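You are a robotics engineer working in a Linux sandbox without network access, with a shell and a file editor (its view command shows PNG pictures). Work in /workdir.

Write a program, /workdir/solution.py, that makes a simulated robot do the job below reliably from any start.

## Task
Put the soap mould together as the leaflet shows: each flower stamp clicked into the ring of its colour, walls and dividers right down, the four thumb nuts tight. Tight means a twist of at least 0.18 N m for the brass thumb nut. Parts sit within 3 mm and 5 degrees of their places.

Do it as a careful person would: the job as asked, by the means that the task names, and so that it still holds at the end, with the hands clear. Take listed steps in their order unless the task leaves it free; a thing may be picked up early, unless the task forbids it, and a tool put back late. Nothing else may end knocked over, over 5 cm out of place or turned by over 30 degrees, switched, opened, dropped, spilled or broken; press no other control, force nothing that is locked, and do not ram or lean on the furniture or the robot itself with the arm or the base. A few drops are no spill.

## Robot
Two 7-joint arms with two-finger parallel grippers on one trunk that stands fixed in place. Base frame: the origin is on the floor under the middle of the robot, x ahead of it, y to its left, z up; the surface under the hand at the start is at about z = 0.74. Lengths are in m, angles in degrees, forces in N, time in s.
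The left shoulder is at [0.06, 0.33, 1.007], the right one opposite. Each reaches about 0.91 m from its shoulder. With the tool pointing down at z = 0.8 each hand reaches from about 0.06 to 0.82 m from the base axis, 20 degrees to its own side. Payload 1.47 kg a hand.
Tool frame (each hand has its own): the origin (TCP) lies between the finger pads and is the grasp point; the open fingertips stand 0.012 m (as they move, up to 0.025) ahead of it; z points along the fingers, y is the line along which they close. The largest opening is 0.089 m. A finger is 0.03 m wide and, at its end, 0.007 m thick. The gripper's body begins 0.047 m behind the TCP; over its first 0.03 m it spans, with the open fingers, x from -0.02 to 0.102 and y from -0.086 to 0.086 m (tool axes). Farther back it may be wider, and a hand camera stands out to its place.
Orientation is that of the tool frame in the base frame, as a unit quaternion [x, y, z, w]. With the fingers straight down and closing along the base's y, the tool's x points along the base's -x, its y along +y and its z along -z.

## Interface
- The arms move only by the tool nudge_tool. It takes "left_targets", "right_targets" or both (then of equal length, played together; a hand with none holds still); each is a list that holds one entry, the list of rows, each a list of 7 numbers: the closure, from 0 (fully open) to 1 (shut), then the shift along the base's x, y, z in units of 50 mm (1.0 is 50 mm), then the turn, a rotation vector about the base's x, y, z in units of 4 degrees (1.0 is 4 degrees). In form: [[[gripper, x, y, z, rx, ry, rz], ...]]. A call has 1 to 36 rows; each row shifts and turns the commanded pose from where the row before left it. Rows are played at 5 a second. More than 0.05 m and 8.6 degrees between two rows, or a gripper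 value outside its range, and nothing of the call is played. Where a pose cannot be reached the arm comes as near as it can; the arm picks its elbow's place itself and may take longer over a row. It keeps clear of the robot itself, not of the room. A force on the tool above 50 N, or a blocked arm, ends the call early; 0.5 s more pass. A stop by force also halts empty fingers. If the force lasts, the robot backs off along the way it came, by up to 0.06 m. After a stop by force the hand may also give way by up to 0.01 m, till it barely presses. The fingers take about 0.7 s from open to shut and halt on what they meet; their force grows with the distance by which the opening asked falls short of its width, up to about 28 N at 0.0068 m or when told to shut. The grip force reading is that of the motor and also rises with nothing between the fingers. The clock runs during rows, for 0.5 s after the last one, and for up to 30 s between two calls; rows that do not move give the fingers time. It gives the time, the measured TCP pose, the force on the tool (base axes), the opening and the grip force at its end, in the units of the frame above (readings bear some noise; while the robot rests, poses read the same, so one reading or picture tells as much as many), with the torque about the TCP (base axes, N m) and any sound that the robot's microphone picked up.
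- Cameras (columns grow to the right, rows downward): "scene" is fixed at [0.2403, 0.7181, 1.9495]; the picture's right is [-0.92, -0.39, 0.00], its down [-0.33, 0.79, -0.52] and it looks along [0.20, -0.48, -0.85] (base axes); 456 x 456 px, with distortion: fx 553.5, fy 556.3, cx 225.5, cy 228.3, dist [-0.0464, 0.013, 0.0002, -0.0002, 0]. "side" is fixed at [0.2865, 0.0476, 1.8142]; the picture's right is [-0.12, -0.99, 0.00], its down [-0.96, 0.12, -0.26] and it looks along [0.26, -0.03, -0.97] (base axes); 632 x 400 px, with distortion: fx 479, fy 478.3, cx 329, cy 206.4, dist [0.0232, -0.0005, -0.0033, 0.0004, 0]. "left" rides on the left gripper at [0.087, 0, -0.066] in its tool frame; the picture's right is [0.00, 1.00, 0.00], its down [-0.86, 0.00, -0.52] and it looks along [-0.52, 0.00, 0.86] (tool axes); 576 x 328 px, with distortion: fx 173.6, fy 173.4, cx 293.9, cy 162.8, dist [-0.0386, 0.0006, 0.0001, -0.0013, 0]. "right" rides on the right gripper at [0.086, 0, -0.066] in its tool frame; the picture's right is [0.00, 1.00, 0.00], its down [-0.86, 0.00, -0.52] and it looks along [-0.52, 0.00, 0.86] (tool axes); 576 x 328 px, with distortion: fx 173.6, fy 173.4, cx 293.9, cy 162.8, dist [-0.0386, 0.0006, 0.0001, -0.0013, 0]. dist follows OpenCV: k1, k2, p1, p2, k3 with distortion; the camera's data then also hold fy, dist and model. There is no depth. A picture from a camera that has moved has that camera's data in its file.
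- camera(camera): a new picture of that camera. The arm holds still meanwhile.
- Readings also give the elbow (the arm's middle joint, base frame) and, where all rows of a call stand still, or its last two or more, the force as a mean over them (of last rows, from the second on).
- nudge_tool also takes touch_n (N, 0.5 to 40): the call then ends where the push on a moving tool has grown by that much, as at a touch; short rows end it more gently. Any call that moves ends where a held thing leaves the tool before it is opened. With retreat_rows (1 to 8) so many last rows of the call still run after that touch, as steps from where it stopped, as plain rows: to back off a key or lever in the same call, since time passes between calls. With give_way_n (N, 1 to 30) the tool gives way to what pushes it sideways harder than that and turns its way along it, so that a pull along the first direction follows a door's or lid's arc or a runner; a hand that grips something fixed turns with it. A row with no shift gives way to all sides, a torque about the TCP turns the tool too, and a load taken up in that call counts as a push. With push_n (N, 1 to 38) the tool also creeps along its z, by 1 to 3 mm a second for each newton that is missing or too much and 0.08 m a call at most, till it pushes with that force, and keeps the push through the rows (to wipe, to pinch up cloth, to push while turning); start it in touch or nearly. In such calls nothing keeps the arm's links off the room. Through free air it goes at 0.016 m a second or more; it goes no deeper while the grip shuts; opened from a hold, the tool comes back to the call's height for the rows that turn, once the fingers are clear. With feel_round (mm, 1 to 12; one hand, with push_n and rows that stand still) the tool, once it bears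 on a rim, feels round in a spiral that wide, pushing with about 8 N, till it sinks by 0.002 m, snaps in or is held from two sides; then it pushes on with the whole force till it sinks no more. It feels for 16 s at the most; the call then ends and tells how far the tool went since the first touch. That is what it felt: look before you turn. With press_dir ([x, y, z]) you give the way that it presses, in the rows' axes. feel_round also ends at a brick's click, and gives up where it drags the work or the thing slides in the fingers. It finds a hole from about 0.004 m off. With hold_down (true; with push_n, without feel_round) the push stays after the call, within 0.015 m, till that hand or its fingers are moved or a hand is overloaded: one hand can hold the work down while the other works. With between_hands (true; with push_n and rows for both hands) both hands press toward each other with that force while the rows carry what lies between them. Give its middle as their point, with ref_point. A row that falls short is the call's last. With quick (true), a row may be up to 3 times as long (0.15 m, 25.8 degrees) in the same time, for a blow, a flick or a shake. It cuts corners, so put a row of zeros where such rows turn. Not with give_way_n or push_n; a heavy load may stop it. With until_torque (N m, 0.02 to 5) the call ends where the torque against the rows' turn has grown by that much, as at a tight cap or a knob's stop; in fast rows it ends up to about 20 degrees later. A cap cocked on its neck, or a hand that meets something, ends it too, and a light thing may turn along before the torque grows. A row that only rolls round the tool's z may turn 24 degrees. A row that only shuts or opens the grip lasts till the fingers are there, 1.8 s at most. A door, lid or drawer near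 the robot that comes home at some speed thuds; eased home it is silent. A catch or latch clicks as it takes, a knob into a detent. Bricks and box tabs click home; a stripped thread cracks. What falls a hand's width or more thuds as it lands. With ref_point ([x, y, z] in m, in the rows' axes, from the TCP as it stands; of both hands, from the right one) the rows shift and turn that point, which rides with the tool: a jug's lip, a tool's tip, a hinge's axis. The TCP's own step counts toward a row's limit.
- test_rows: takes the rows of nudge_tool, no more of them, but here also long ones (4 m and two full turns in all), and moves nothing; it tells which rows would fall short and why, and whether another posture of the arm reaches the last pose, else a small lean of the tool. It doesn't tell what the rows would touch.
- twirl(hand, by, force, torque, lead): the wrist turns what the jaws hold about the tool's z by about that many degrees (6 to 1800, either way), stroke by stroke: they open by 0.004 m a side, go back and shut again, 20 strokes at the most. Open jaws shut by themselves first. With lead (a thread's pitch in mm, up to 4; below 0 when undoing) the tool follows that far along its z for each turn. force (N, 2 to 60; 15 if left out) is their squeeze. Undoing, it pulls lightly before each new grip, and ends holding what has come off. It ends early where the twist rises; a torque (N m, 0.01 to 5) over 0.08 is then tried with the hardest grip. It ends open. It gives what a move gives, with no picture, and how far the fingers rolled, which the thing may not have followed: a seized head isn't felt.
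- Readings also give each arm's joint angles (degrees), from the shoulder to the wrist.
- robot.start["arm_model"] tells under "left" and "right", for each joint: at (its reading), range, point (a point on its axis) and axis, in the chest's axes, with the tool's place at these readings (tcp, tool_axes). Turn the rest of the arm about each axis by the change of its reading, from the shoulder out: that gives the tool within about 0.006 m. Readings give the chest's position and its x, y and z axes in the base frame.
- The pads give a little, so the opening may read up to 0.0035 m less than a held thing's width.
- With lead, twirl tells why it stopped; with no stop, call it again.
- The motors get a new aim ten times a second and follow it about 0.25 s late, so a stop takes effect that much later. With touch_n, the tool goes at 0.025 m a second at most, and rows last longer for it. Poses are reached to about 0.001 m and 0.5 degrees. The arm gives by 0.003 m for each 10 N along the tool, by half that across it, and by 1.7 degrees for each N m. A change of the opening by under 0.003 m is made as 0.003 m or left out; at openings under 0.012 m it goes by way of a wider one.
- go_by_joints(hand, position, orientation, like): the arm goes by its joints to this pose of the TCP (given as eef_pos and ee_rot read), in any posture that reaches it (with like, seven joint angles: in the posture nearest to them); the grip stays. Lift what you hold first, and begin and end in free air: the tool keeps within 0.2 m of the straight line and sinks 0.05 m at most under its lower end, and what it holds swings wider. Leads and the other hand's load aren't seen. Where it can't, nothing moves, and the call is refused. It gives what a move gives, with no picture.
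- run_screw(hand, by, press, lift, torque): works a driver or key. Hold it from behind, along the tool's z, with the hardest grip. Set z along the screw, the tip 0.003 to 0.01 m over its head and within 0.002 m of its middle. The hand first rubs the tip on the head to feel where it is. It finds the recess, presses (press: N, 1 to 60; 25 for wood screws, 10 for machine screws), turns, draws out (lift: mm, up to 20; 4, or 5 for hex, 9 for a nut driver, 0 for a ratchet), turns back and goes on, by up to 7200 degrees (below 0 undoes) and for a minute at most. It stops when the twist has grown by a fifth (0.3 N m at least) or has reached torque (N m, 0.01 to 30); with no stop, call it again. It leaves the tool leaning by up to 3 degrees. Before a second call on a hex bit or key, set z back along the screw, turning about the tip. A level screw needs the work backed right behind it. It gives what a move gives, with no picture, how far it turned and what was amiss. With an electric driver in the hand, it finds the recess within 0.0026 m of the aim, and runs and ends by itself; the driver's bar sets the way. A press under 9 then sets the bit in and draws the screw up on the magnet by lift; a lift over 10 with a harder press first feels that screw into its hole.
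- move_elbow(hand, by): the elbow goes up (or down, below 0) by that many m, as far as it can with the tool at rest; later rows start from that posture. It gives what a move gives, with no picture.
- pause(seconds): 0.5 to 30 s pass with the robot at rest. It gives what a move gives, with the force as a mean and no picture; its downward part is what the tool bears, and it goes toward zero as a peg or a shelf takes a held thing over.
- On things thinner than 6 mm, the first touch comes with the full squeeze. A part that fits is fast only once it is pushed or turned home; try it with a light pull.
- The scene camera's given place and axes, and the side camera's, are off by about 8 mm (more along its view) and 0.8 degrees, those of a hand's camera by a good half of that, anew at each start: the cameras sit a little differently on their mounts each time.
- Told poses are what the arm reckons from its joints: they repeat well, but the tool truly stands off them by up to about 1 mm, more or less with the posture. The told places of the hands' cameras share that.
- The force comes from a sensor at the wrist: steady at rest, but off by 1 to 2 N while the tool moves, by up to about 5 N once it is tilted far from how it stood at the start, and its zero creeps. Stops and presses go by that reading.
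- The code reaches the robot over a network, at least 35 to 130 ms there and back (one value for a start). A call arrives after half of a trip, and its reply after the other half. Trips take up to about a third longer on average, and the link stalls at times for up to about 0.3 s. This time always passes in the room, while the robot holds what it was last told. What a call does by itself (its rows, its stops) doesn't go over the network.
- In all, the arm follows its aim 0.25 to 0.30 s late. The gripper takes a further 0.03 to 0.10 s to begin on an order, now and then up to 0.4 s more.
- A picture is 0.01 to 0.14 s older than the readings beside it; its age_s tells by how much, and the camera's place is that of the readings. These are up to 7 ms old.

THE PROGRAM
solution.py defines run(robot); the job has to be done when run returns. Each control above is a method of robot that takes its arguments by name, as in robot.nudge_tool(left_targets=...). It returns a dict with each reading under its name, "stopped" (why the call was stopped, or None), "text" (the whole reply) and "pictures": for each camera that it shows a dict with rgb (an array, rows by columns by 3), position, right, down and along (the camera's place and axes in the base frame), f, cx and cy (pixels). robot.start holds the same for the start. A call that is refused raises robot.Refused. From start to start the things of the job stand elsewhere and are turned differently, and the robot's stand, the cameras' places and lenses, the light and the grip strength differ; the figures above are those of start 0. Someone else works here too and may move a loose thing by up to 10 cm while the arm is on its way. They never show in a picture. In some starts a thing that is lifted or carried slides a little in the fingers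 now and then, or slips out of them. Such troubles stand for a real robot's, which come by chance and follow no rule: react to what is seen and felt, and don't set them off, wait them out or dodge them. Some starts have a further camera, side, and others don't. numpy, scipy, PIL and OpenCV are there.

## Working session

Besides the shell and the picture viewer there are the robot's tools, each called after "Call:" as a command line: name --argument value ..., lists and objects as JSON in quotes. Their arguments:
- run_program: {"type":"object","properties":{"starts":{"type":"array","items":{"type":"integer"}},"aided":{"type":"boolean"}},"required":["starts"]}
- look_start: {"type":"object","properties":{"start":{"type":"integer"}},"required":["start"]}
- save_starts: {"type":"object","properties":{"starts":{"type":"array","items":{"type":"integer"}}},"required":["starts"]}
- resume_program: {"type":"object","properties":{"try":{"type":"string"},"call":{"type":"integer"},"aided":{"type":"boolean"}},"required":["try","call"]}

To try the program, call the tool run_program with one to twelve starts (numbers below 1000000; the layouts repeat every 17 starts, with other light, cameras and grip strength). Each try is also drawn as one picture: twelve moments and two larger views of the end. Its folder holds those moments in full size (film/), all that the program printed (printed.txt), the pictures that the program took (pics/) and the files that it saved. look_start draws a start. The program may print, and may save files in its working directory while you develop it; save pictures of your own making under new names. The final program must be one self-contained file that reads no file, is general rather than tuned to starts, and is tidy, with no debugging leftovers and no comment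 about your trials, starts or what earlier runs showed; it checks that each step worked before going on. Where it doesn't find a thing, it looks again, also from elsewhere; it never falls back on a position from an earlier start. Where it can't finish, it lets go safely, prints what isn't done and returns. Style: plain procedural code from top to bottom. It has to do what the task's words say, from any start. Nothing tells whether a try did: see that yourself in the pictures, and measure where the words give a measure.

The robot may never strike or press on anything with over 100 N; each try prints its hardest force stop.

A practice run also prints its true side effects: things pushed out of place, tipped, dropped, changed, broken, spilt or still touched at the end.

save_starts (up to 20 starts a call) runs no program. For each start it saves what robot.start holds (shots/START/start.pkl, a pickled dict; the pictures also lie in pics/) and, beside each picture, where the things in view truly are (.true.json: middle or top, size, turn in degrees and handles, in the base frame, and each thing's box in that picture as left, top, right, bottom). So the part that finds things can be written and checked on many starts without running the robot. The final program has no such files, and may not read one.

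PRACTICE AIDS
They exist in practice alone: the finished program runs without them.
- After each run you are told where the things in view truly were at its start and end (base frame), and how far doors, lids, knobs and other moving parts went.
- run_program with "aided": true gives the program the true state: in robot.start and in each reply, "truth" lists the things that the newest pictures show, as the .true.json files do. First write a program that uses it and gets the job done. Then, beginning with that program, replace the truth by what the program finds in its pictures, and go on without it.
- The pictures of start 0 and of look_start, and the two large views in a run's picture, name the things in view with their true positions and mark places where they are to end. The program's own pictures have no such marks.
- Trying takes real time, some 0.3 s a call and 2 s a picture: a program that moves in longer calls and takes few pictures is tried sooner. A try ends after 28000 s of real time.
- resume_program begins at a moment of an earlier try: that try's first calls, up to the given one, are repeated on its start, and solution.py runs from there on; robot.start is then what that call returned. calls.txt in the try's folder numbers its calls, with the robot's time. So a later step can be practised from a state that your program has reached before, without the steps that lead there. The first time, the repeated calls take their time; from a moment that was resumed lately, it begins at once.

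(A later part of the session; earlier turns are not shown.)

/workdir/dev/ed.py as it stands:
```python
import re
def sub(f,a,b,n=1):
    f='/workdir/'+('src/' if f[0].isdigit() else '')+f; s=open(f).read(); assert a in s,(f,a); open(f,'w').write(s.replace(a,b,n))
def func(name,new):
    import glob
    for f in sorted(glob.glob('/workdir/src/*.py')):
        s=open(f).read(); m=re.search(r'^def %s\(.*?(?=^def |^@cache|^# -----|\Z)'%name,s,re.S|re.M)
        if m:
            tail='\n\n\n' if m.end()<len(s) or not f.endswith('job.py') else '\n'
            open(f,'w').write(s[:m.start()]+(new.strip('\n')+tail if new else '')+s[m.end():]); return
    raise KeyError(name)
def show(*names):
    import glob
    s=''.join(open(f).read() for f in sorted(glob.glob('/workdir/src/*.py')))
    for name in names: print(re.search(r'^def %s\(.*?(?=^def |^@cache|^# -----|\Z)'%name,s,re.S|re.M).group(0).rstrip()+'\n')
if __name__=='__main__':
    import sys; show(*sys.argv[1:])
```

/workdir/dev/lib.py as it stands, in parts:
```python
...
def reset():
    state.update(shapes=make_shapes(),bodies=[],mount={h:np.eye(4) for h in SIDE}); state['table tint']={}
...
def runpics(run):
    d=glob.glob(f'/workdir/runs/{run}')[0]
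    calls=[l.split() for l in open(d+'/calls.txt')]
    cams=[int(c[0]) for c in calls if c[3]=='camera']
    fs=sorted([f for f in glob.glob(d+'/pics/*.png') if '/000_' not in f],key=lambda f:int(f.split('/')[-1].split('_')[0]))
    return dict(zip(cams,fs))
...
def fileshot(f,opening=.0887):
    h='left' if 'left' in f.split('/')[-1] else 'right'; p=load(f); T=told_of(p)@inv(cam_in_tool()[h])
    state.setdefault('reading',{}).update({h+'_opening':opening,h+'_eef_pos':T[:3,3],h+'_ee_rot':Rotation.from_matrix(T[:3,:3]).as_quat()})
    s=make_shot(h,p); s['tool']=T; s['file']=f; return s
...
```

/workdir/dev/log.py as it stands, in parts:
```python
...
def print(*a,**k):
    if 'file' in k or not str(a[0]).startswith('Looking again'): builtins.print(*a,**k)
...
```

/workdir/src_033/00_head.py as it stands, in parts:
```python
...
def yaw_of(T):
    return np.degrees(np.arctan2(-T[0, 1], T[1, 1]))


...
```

View /workdir/dev/v.png

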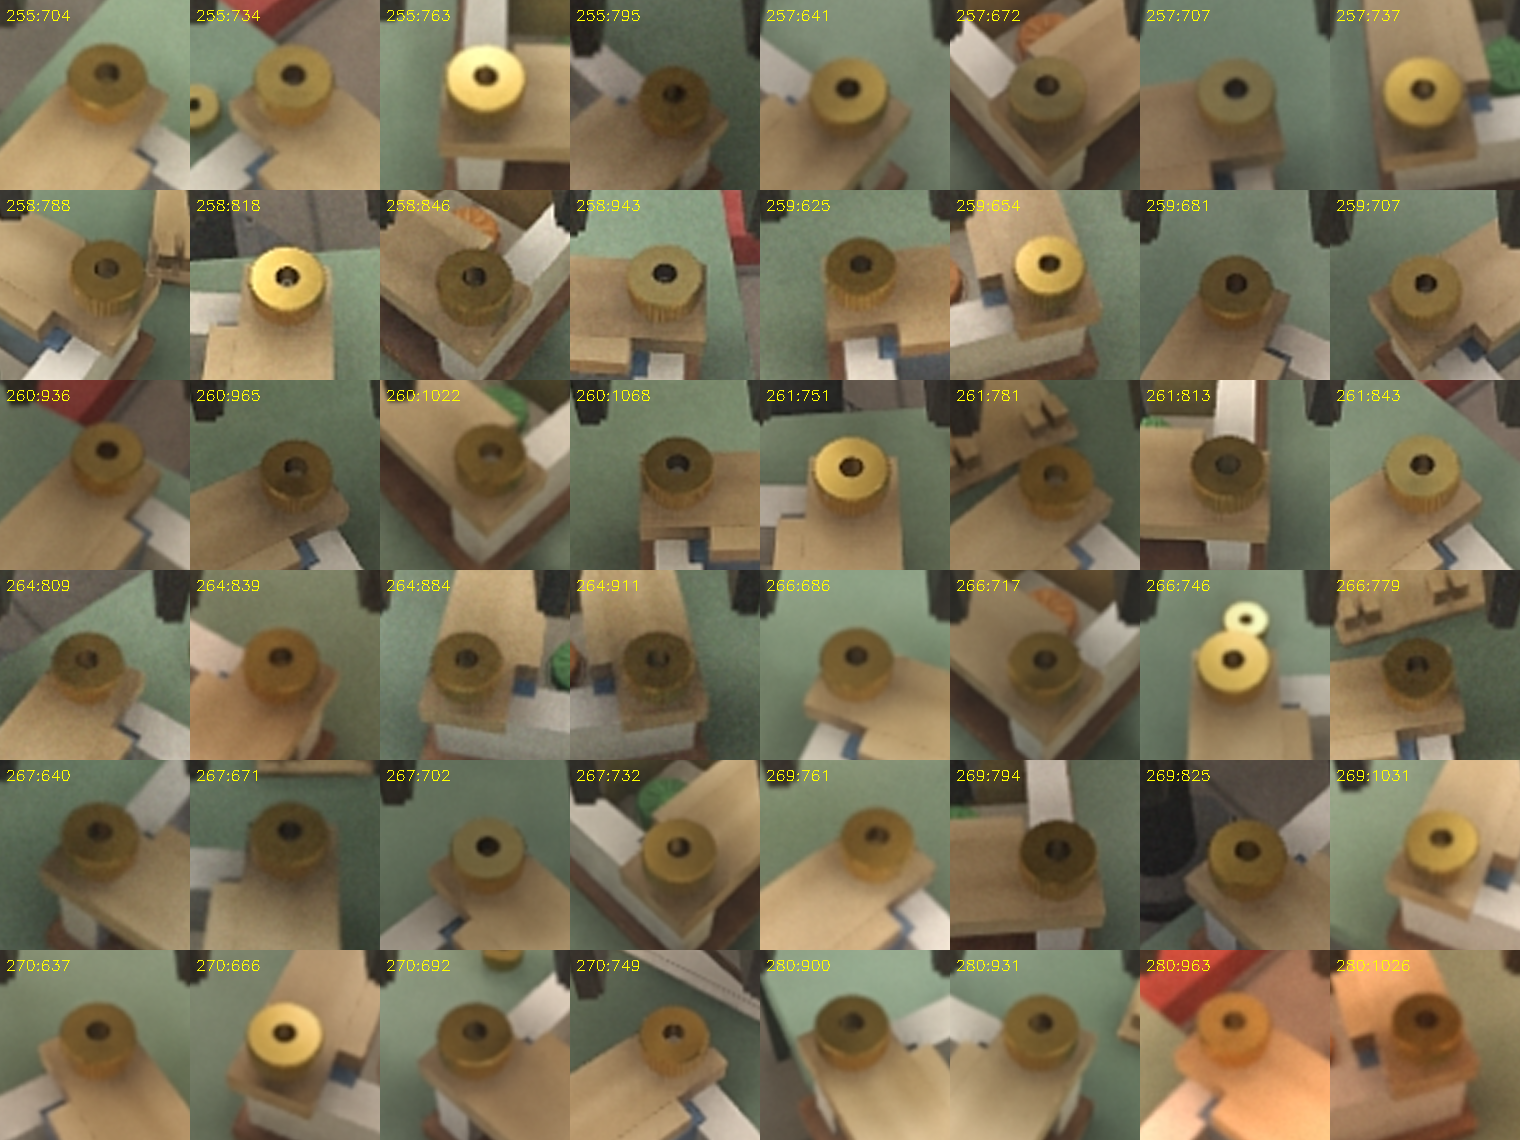

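View /workdir/runs/040_start269/film.png

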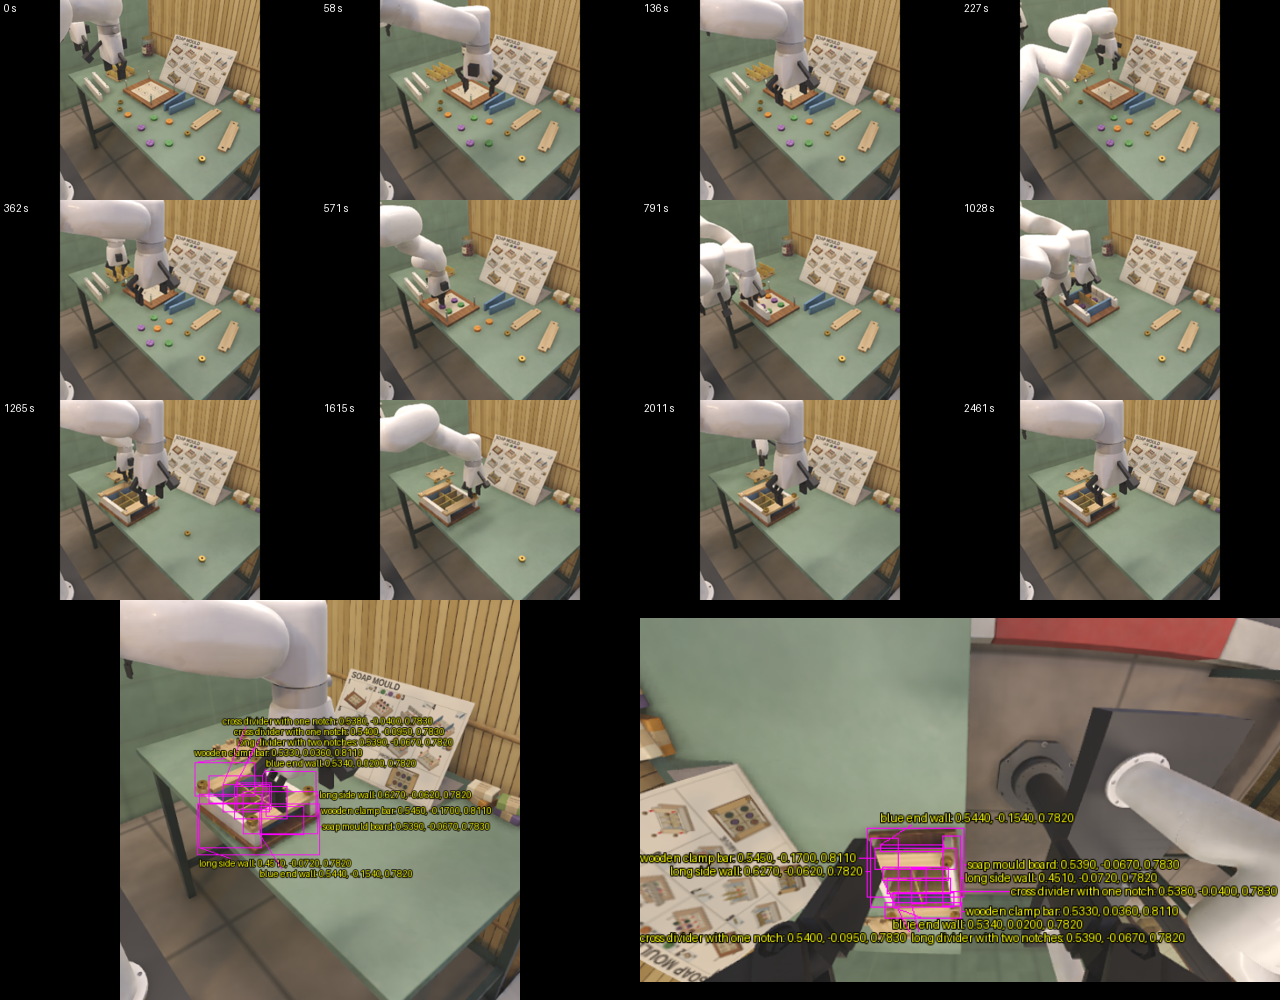

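View /workdir/runs/040_start260/film.png

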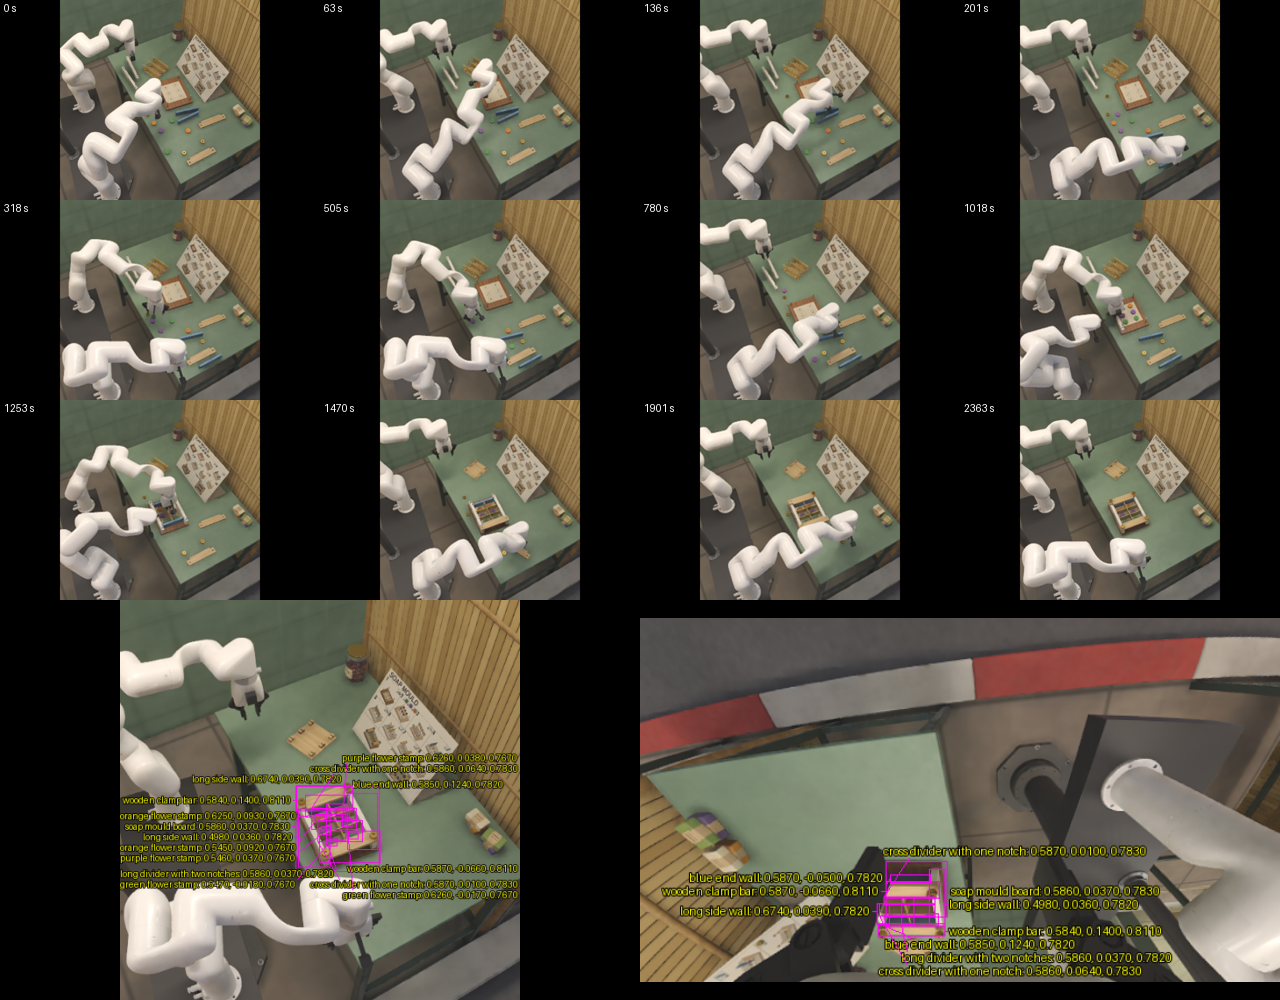

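```bash
cd /workdir/dev; cat > t_n5.py <<'E'
from t_nutpics import *
reset(); run=sys.argv[1]; a,b=int(sys.argv[2]),int(sys.argv[3]); ps=runpics(run)
calls={int(l.split()[0]):float(l.split()[1]) for l in open(f'/workdir/runs/{run}/calls.txt')}
for n in ps:
    if a<=n<=b:
        s=fileshot(ps[n]); T=s['tool']; print('%d t%.0f %s (%.0f %.0f %.0f y%.0f)'%(n,calls[n],s['hand'][0],*T[:3,3]*1000,yaw_of(T)),end='; ')
ims=[]
for n in map(int,sys.argv[4:]):
    im=cv2.imread(ps[n])[::-1,::-1].copy(); cv2.putText(im,str(n),(5,20),0,.6,(0,255,255),2); ims.append(im)
if ims:
    while len(ims)%3: ims.append(ims[0]*0)
    cv2.imwrite('v.png',np.vstack([np.hstack(ims[i:i+3]) for i in range(0,len(ims),3)]))
E
OMP_NUM_THREADS=1 python3 t_n5.py 040_start269 820 1035; echo; echo;  OMP_NUM_THREADS=1 python3 t_n5.py 040_start269 44 230
```

```text
825 t1807 r (457 -179 897 y137); 832 t1825 r (539 -68 899 y-90); 834 t1829 r (539 -68 930 y-20); 836 t1835 r (540 -68 930 y-170); 838 t1839 r (539 -67 900 y110); 842 t1852 l (570 256 900 y-42); 844 t1856 l (636 279 900 y-102); 846 t1860 l (680 231 900 y-162); 848 t1865 l (675 163 900 y138); 850 t1869 l (607 142 900 y78); 852 t1873 l (556 188 900 y18); 856 t1912 l (570 256 900 y-42); 858 t1916 l (637 278 900 y-102); 860 t1920 l (680 232 900 y-162); 862 t1924 l (674 163 900 y138); 864 t1929 l (608 142 900 y78); 866 t1932 l (555 188 900 y18); 869 t1949 l (613 203 820 y159); 871 t1952 l (612 202 769 y162); 878 t1971 r (539 -68 900 y-90); 880 t1975 r (539 -67 930 y-20); 882 t1981 r (539 -67 930 y-170); 884 t1985 r (540 -67 899 y110); 888 t1998 l (566 248 901 y-43); 890 t2002 l (632 269 899 y-103); 892 t2006 l (680 221 901 y-163); 894 t2011 l (667 153 900 y137); 896 t2015 l (601 132 900 y77); 898 t2019 l (550 180 900 y17); 901 t2034 l (614 190 816 y70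); 903 t2037 l (612 190 768 y69); 922 t2066 l (512 230 900 y-47); 924 t2070 l (580 247 900 y-107); 926 t2074 l (628 196 900 y-167); 928 t2078 l (608 129 900 y133); 930 t2082 l (540 113 901 y73); 932 t2086 l (493 164 900 y13); 935 t2105 l (568 183 821 y-171); 942 t2123 r (539 -68 900 y-90); 944 t2127 r (540 -68 931 y-20); 946 t2133 r (540 -67 930 y-170); 948 t2138 r (540 -68 901 y110); 952 t2151 l (510 231 900 y-47); 954 t2154 l (579 248 900 y-107); 956 t2158 l (627 199 900 y-167); 958 t2162 l (607 131 900 y133); 960 t2166 l (539 114 901 y73); 962 t2170 l (491 165 900 y13); 965 t2189 l (568 183 818 y-172); 967 t2192 l (568 183 769 y-171); 991 t2231 l (516 194 900 y-51); 993 t2235 l (584 206 901 y-111); 995 t2239 l (630 151 899 y-171); 997 t2243 l (605 86 901 y129); 999 t2247 l (536 74 900 y69); 1001 t2251 l (491 128 900 y10); 1006 t2272 l (561 148 819 y-131); 1008 t2275 l (562 148 769 y-131); 1011 t2282 l (446 35 867 y-132); 1031 t2446 l (445 35 899 y26); 

45 t112 l (672 -18 900 y-110); 49 t143 r (494 -125 816 y-165); 52 t148 r (495 -125 766 y-165); 70 t168 r (540 -300 816 y-165); 75 t187 l (488 -62 819 y-180); 77 t190 l (487 -62 769 y180); 88 t215 r (703 -42 900 y-90); 90 t220 r (695 -45 930 y-20); 92 t227 r (696 -45 930 y-170); 94 t233 r (702 -41 900 y110); 98 t245 l (483 132 900 y-59); 100 t249 l (553 133 900 y-119); 102 t253 l (589 73 899 y-180); 104 t256 l (555 11 900 y121); 106 t260 l (485 12 901 y61); 108 t264 l (449 71 900 y1); 113 t283 l (570 257 900 y-42); 115 t287 l (636 279 900 y-102); 117 t292 l (680 232 901 y-162); 119 t296 l (674 164 900 y138); 121 t300 l (608 141 900 y78); 123 t304 l (556 188 900 y18); 126 t328 l (526 -8 819 y15); 128 t331 l (526 -8 769 y15); 145 t352 l (640 140 818 y15); 150 t365 l (616 65 886 y-90); 154 t374 r (626 -152 885 y90); 164 t396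 l (446 35 885 y-90); 165 t396 r (458 -181 884 y90); 169 t410 r (578 -229 817 y-90); 171 t414 r (578 -230 766 y-90); 174 t419 r (581 -120 807 y-87); 199 t445 r (581 -121 848 y-87); 202 t454 r (488 -247 817 y90); 204 t457 r (488 -246 766 y90); 207 t464 r (580 -65 807 y93); 
```

```bash
cd /workdir/dev; OMP_NUM_THREADS=1 python3 t_n5.py 040_start269 0 0 121 850 869 871 896 903 930 935 1008; cd ..; python3 dev/ed.py plan_rearranging plan_making_room plan_shift settings
```

```text
def plan_rearranging(part):
    """A shift that brings the part nearer to where it can be taken for its place."""
    if not quarters(part):
        return plan_shift(part, as_it_lies(part), can_be_fitted)
    return (part["kind"] not in DIVIDERS and plan_shift(part, rightings(part))
            or plan_shift(part, as_it_lies(part), rightings))

def plan_making_room(part):
    """A shift that takes the nearest loose neighbour away from the part."""
    for other in sorted(loose(), key=lambda other: gap(outline(part), [other])):
        if other is not part and gap(outline(part), [other]) < 0.025:
            plan = plan_shift(other, as_it_lies(other), keep_off=[dict(other)])
            if plan:
                return plan

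def plan_shift(part, ways, suits=None, keep_off=()):
    """One of these ways and a free spot for the part that passes the test suits, if any: (part, way, pose) or None."""
    here = part["pose"]
    for way, goal in islice(put_downs(part, ways, keep_off), 0, None, 11 if suits is rightings else 1):
        part["pose"] = goal
        good = suits is None or suits(part)
        part["pose"] = here
        if good:
            return part, way, goal

def settings(part, ways, rolls):
    """The best of these ways, each with a roll at which the hand can stand the part on the table that way."""
    found = []
    for way, roll in product(ways, rolls):
        T = resting(part, 0, 0, 0, 0, roll) @ inv(way["held"])
        fall = max(0, -apply(T, finger_points(way["thick"]))[:, 2].min())
        if abs(T[2, 1]) < 0.1 and T[2, 2] < -0.3 and apply(T, hand_points())[:, 2].min() + fall > 0.003:
            found.append(dict(way, roll=roll, cost=way["cost"] + 300 * fall + abs(wrap(4 * roll)) / 20))
    return best_first(way for hand in SIDE for way in best_first(w for w in found if w["hand"] == hand)[:25])
```

View /workdir/dev/v.png

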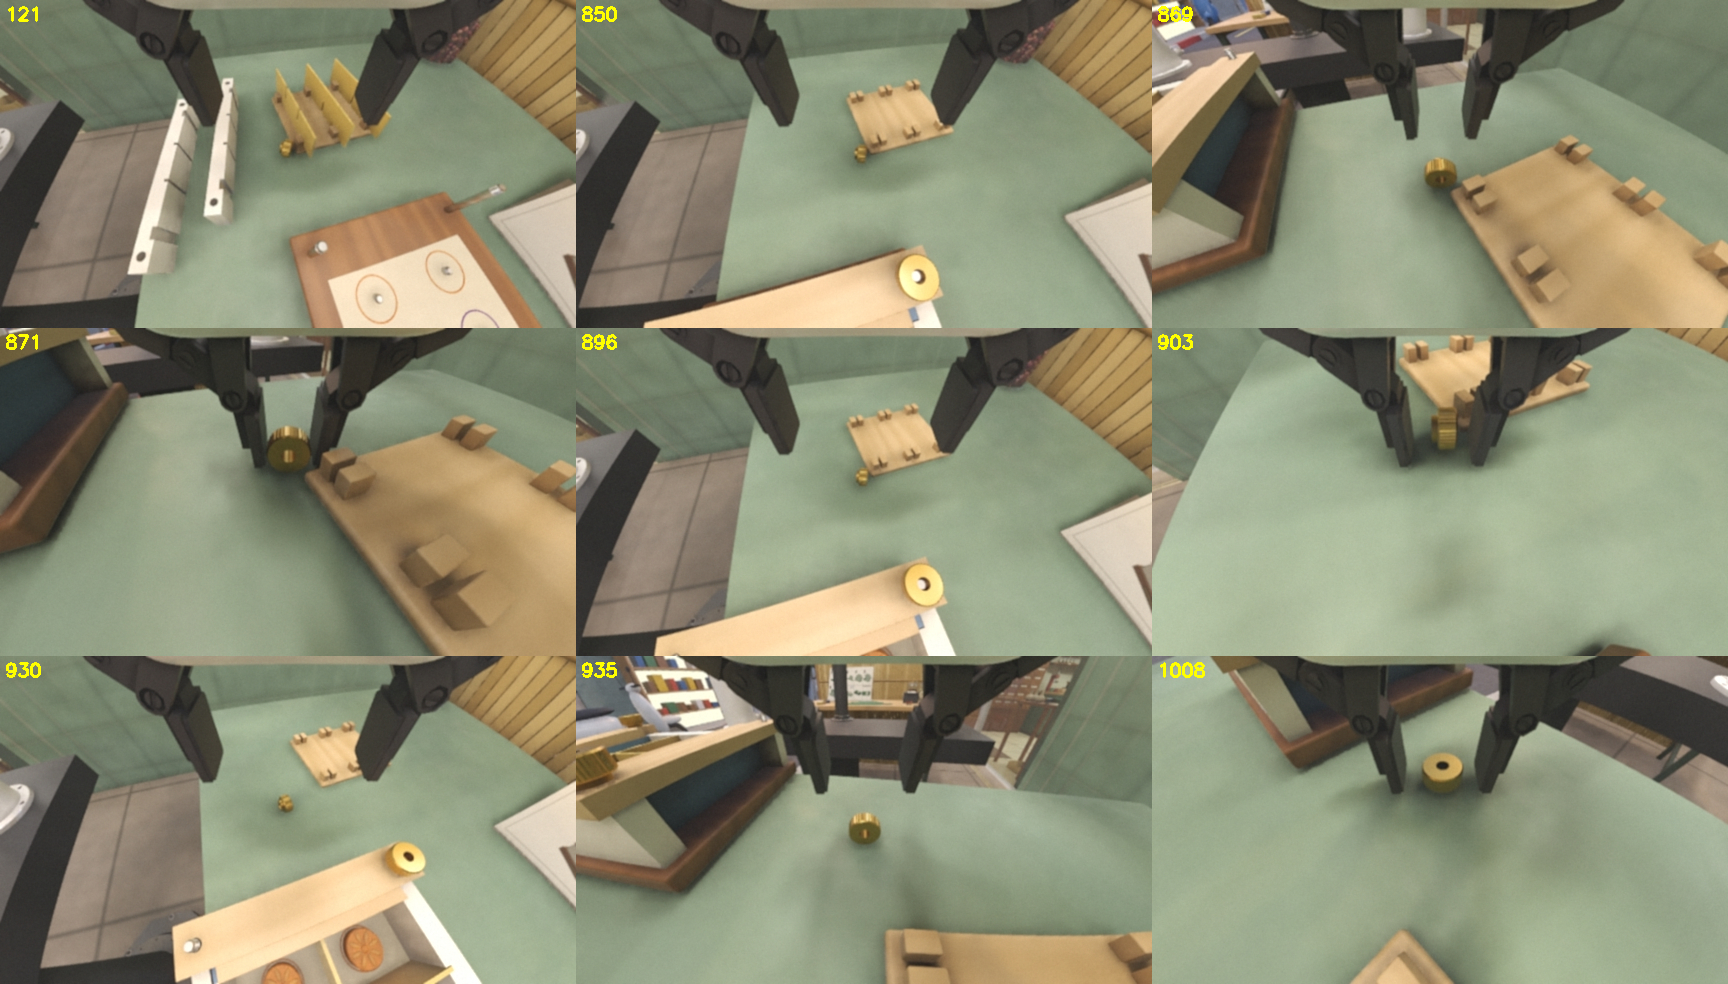

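```bash
cd /workdir; cmp solution.py runs/040_start280/solution.py && echo "same as tested"; wc -l solution.py; grep -n "^import\|^from" solution.py; grep -n -i "truth\|open(\|pickle\|imwrite\|debug\|todo" solution.py; grep -n "print(" solution.py
```

```text
same as tested
1871 solution.py
6:from contextlib import suppress
7:from functools import cache
8:from itertools import islice, product
10:import cv2
11:import numpy as np
12:from numpy.linalg import inv, norm
13:from scipy.ndimage import distance_transform_edt, map_coordinates, maximum_filter1d
14:from scipy.optimize import linear_sum_assignment
15:from scipy.spatial import cKDTree
16:from scipy.spatial.transform import Rotation
1846:            print(f"Looking again: {trouble}.")
1865:        print("The mould is assembled.")
1867:        print(f"Not finished: {trouble}. Still to be fitted: {unfitted()}.")
1871:        print(f"The hands are not back at rest: {trouble}.")
```

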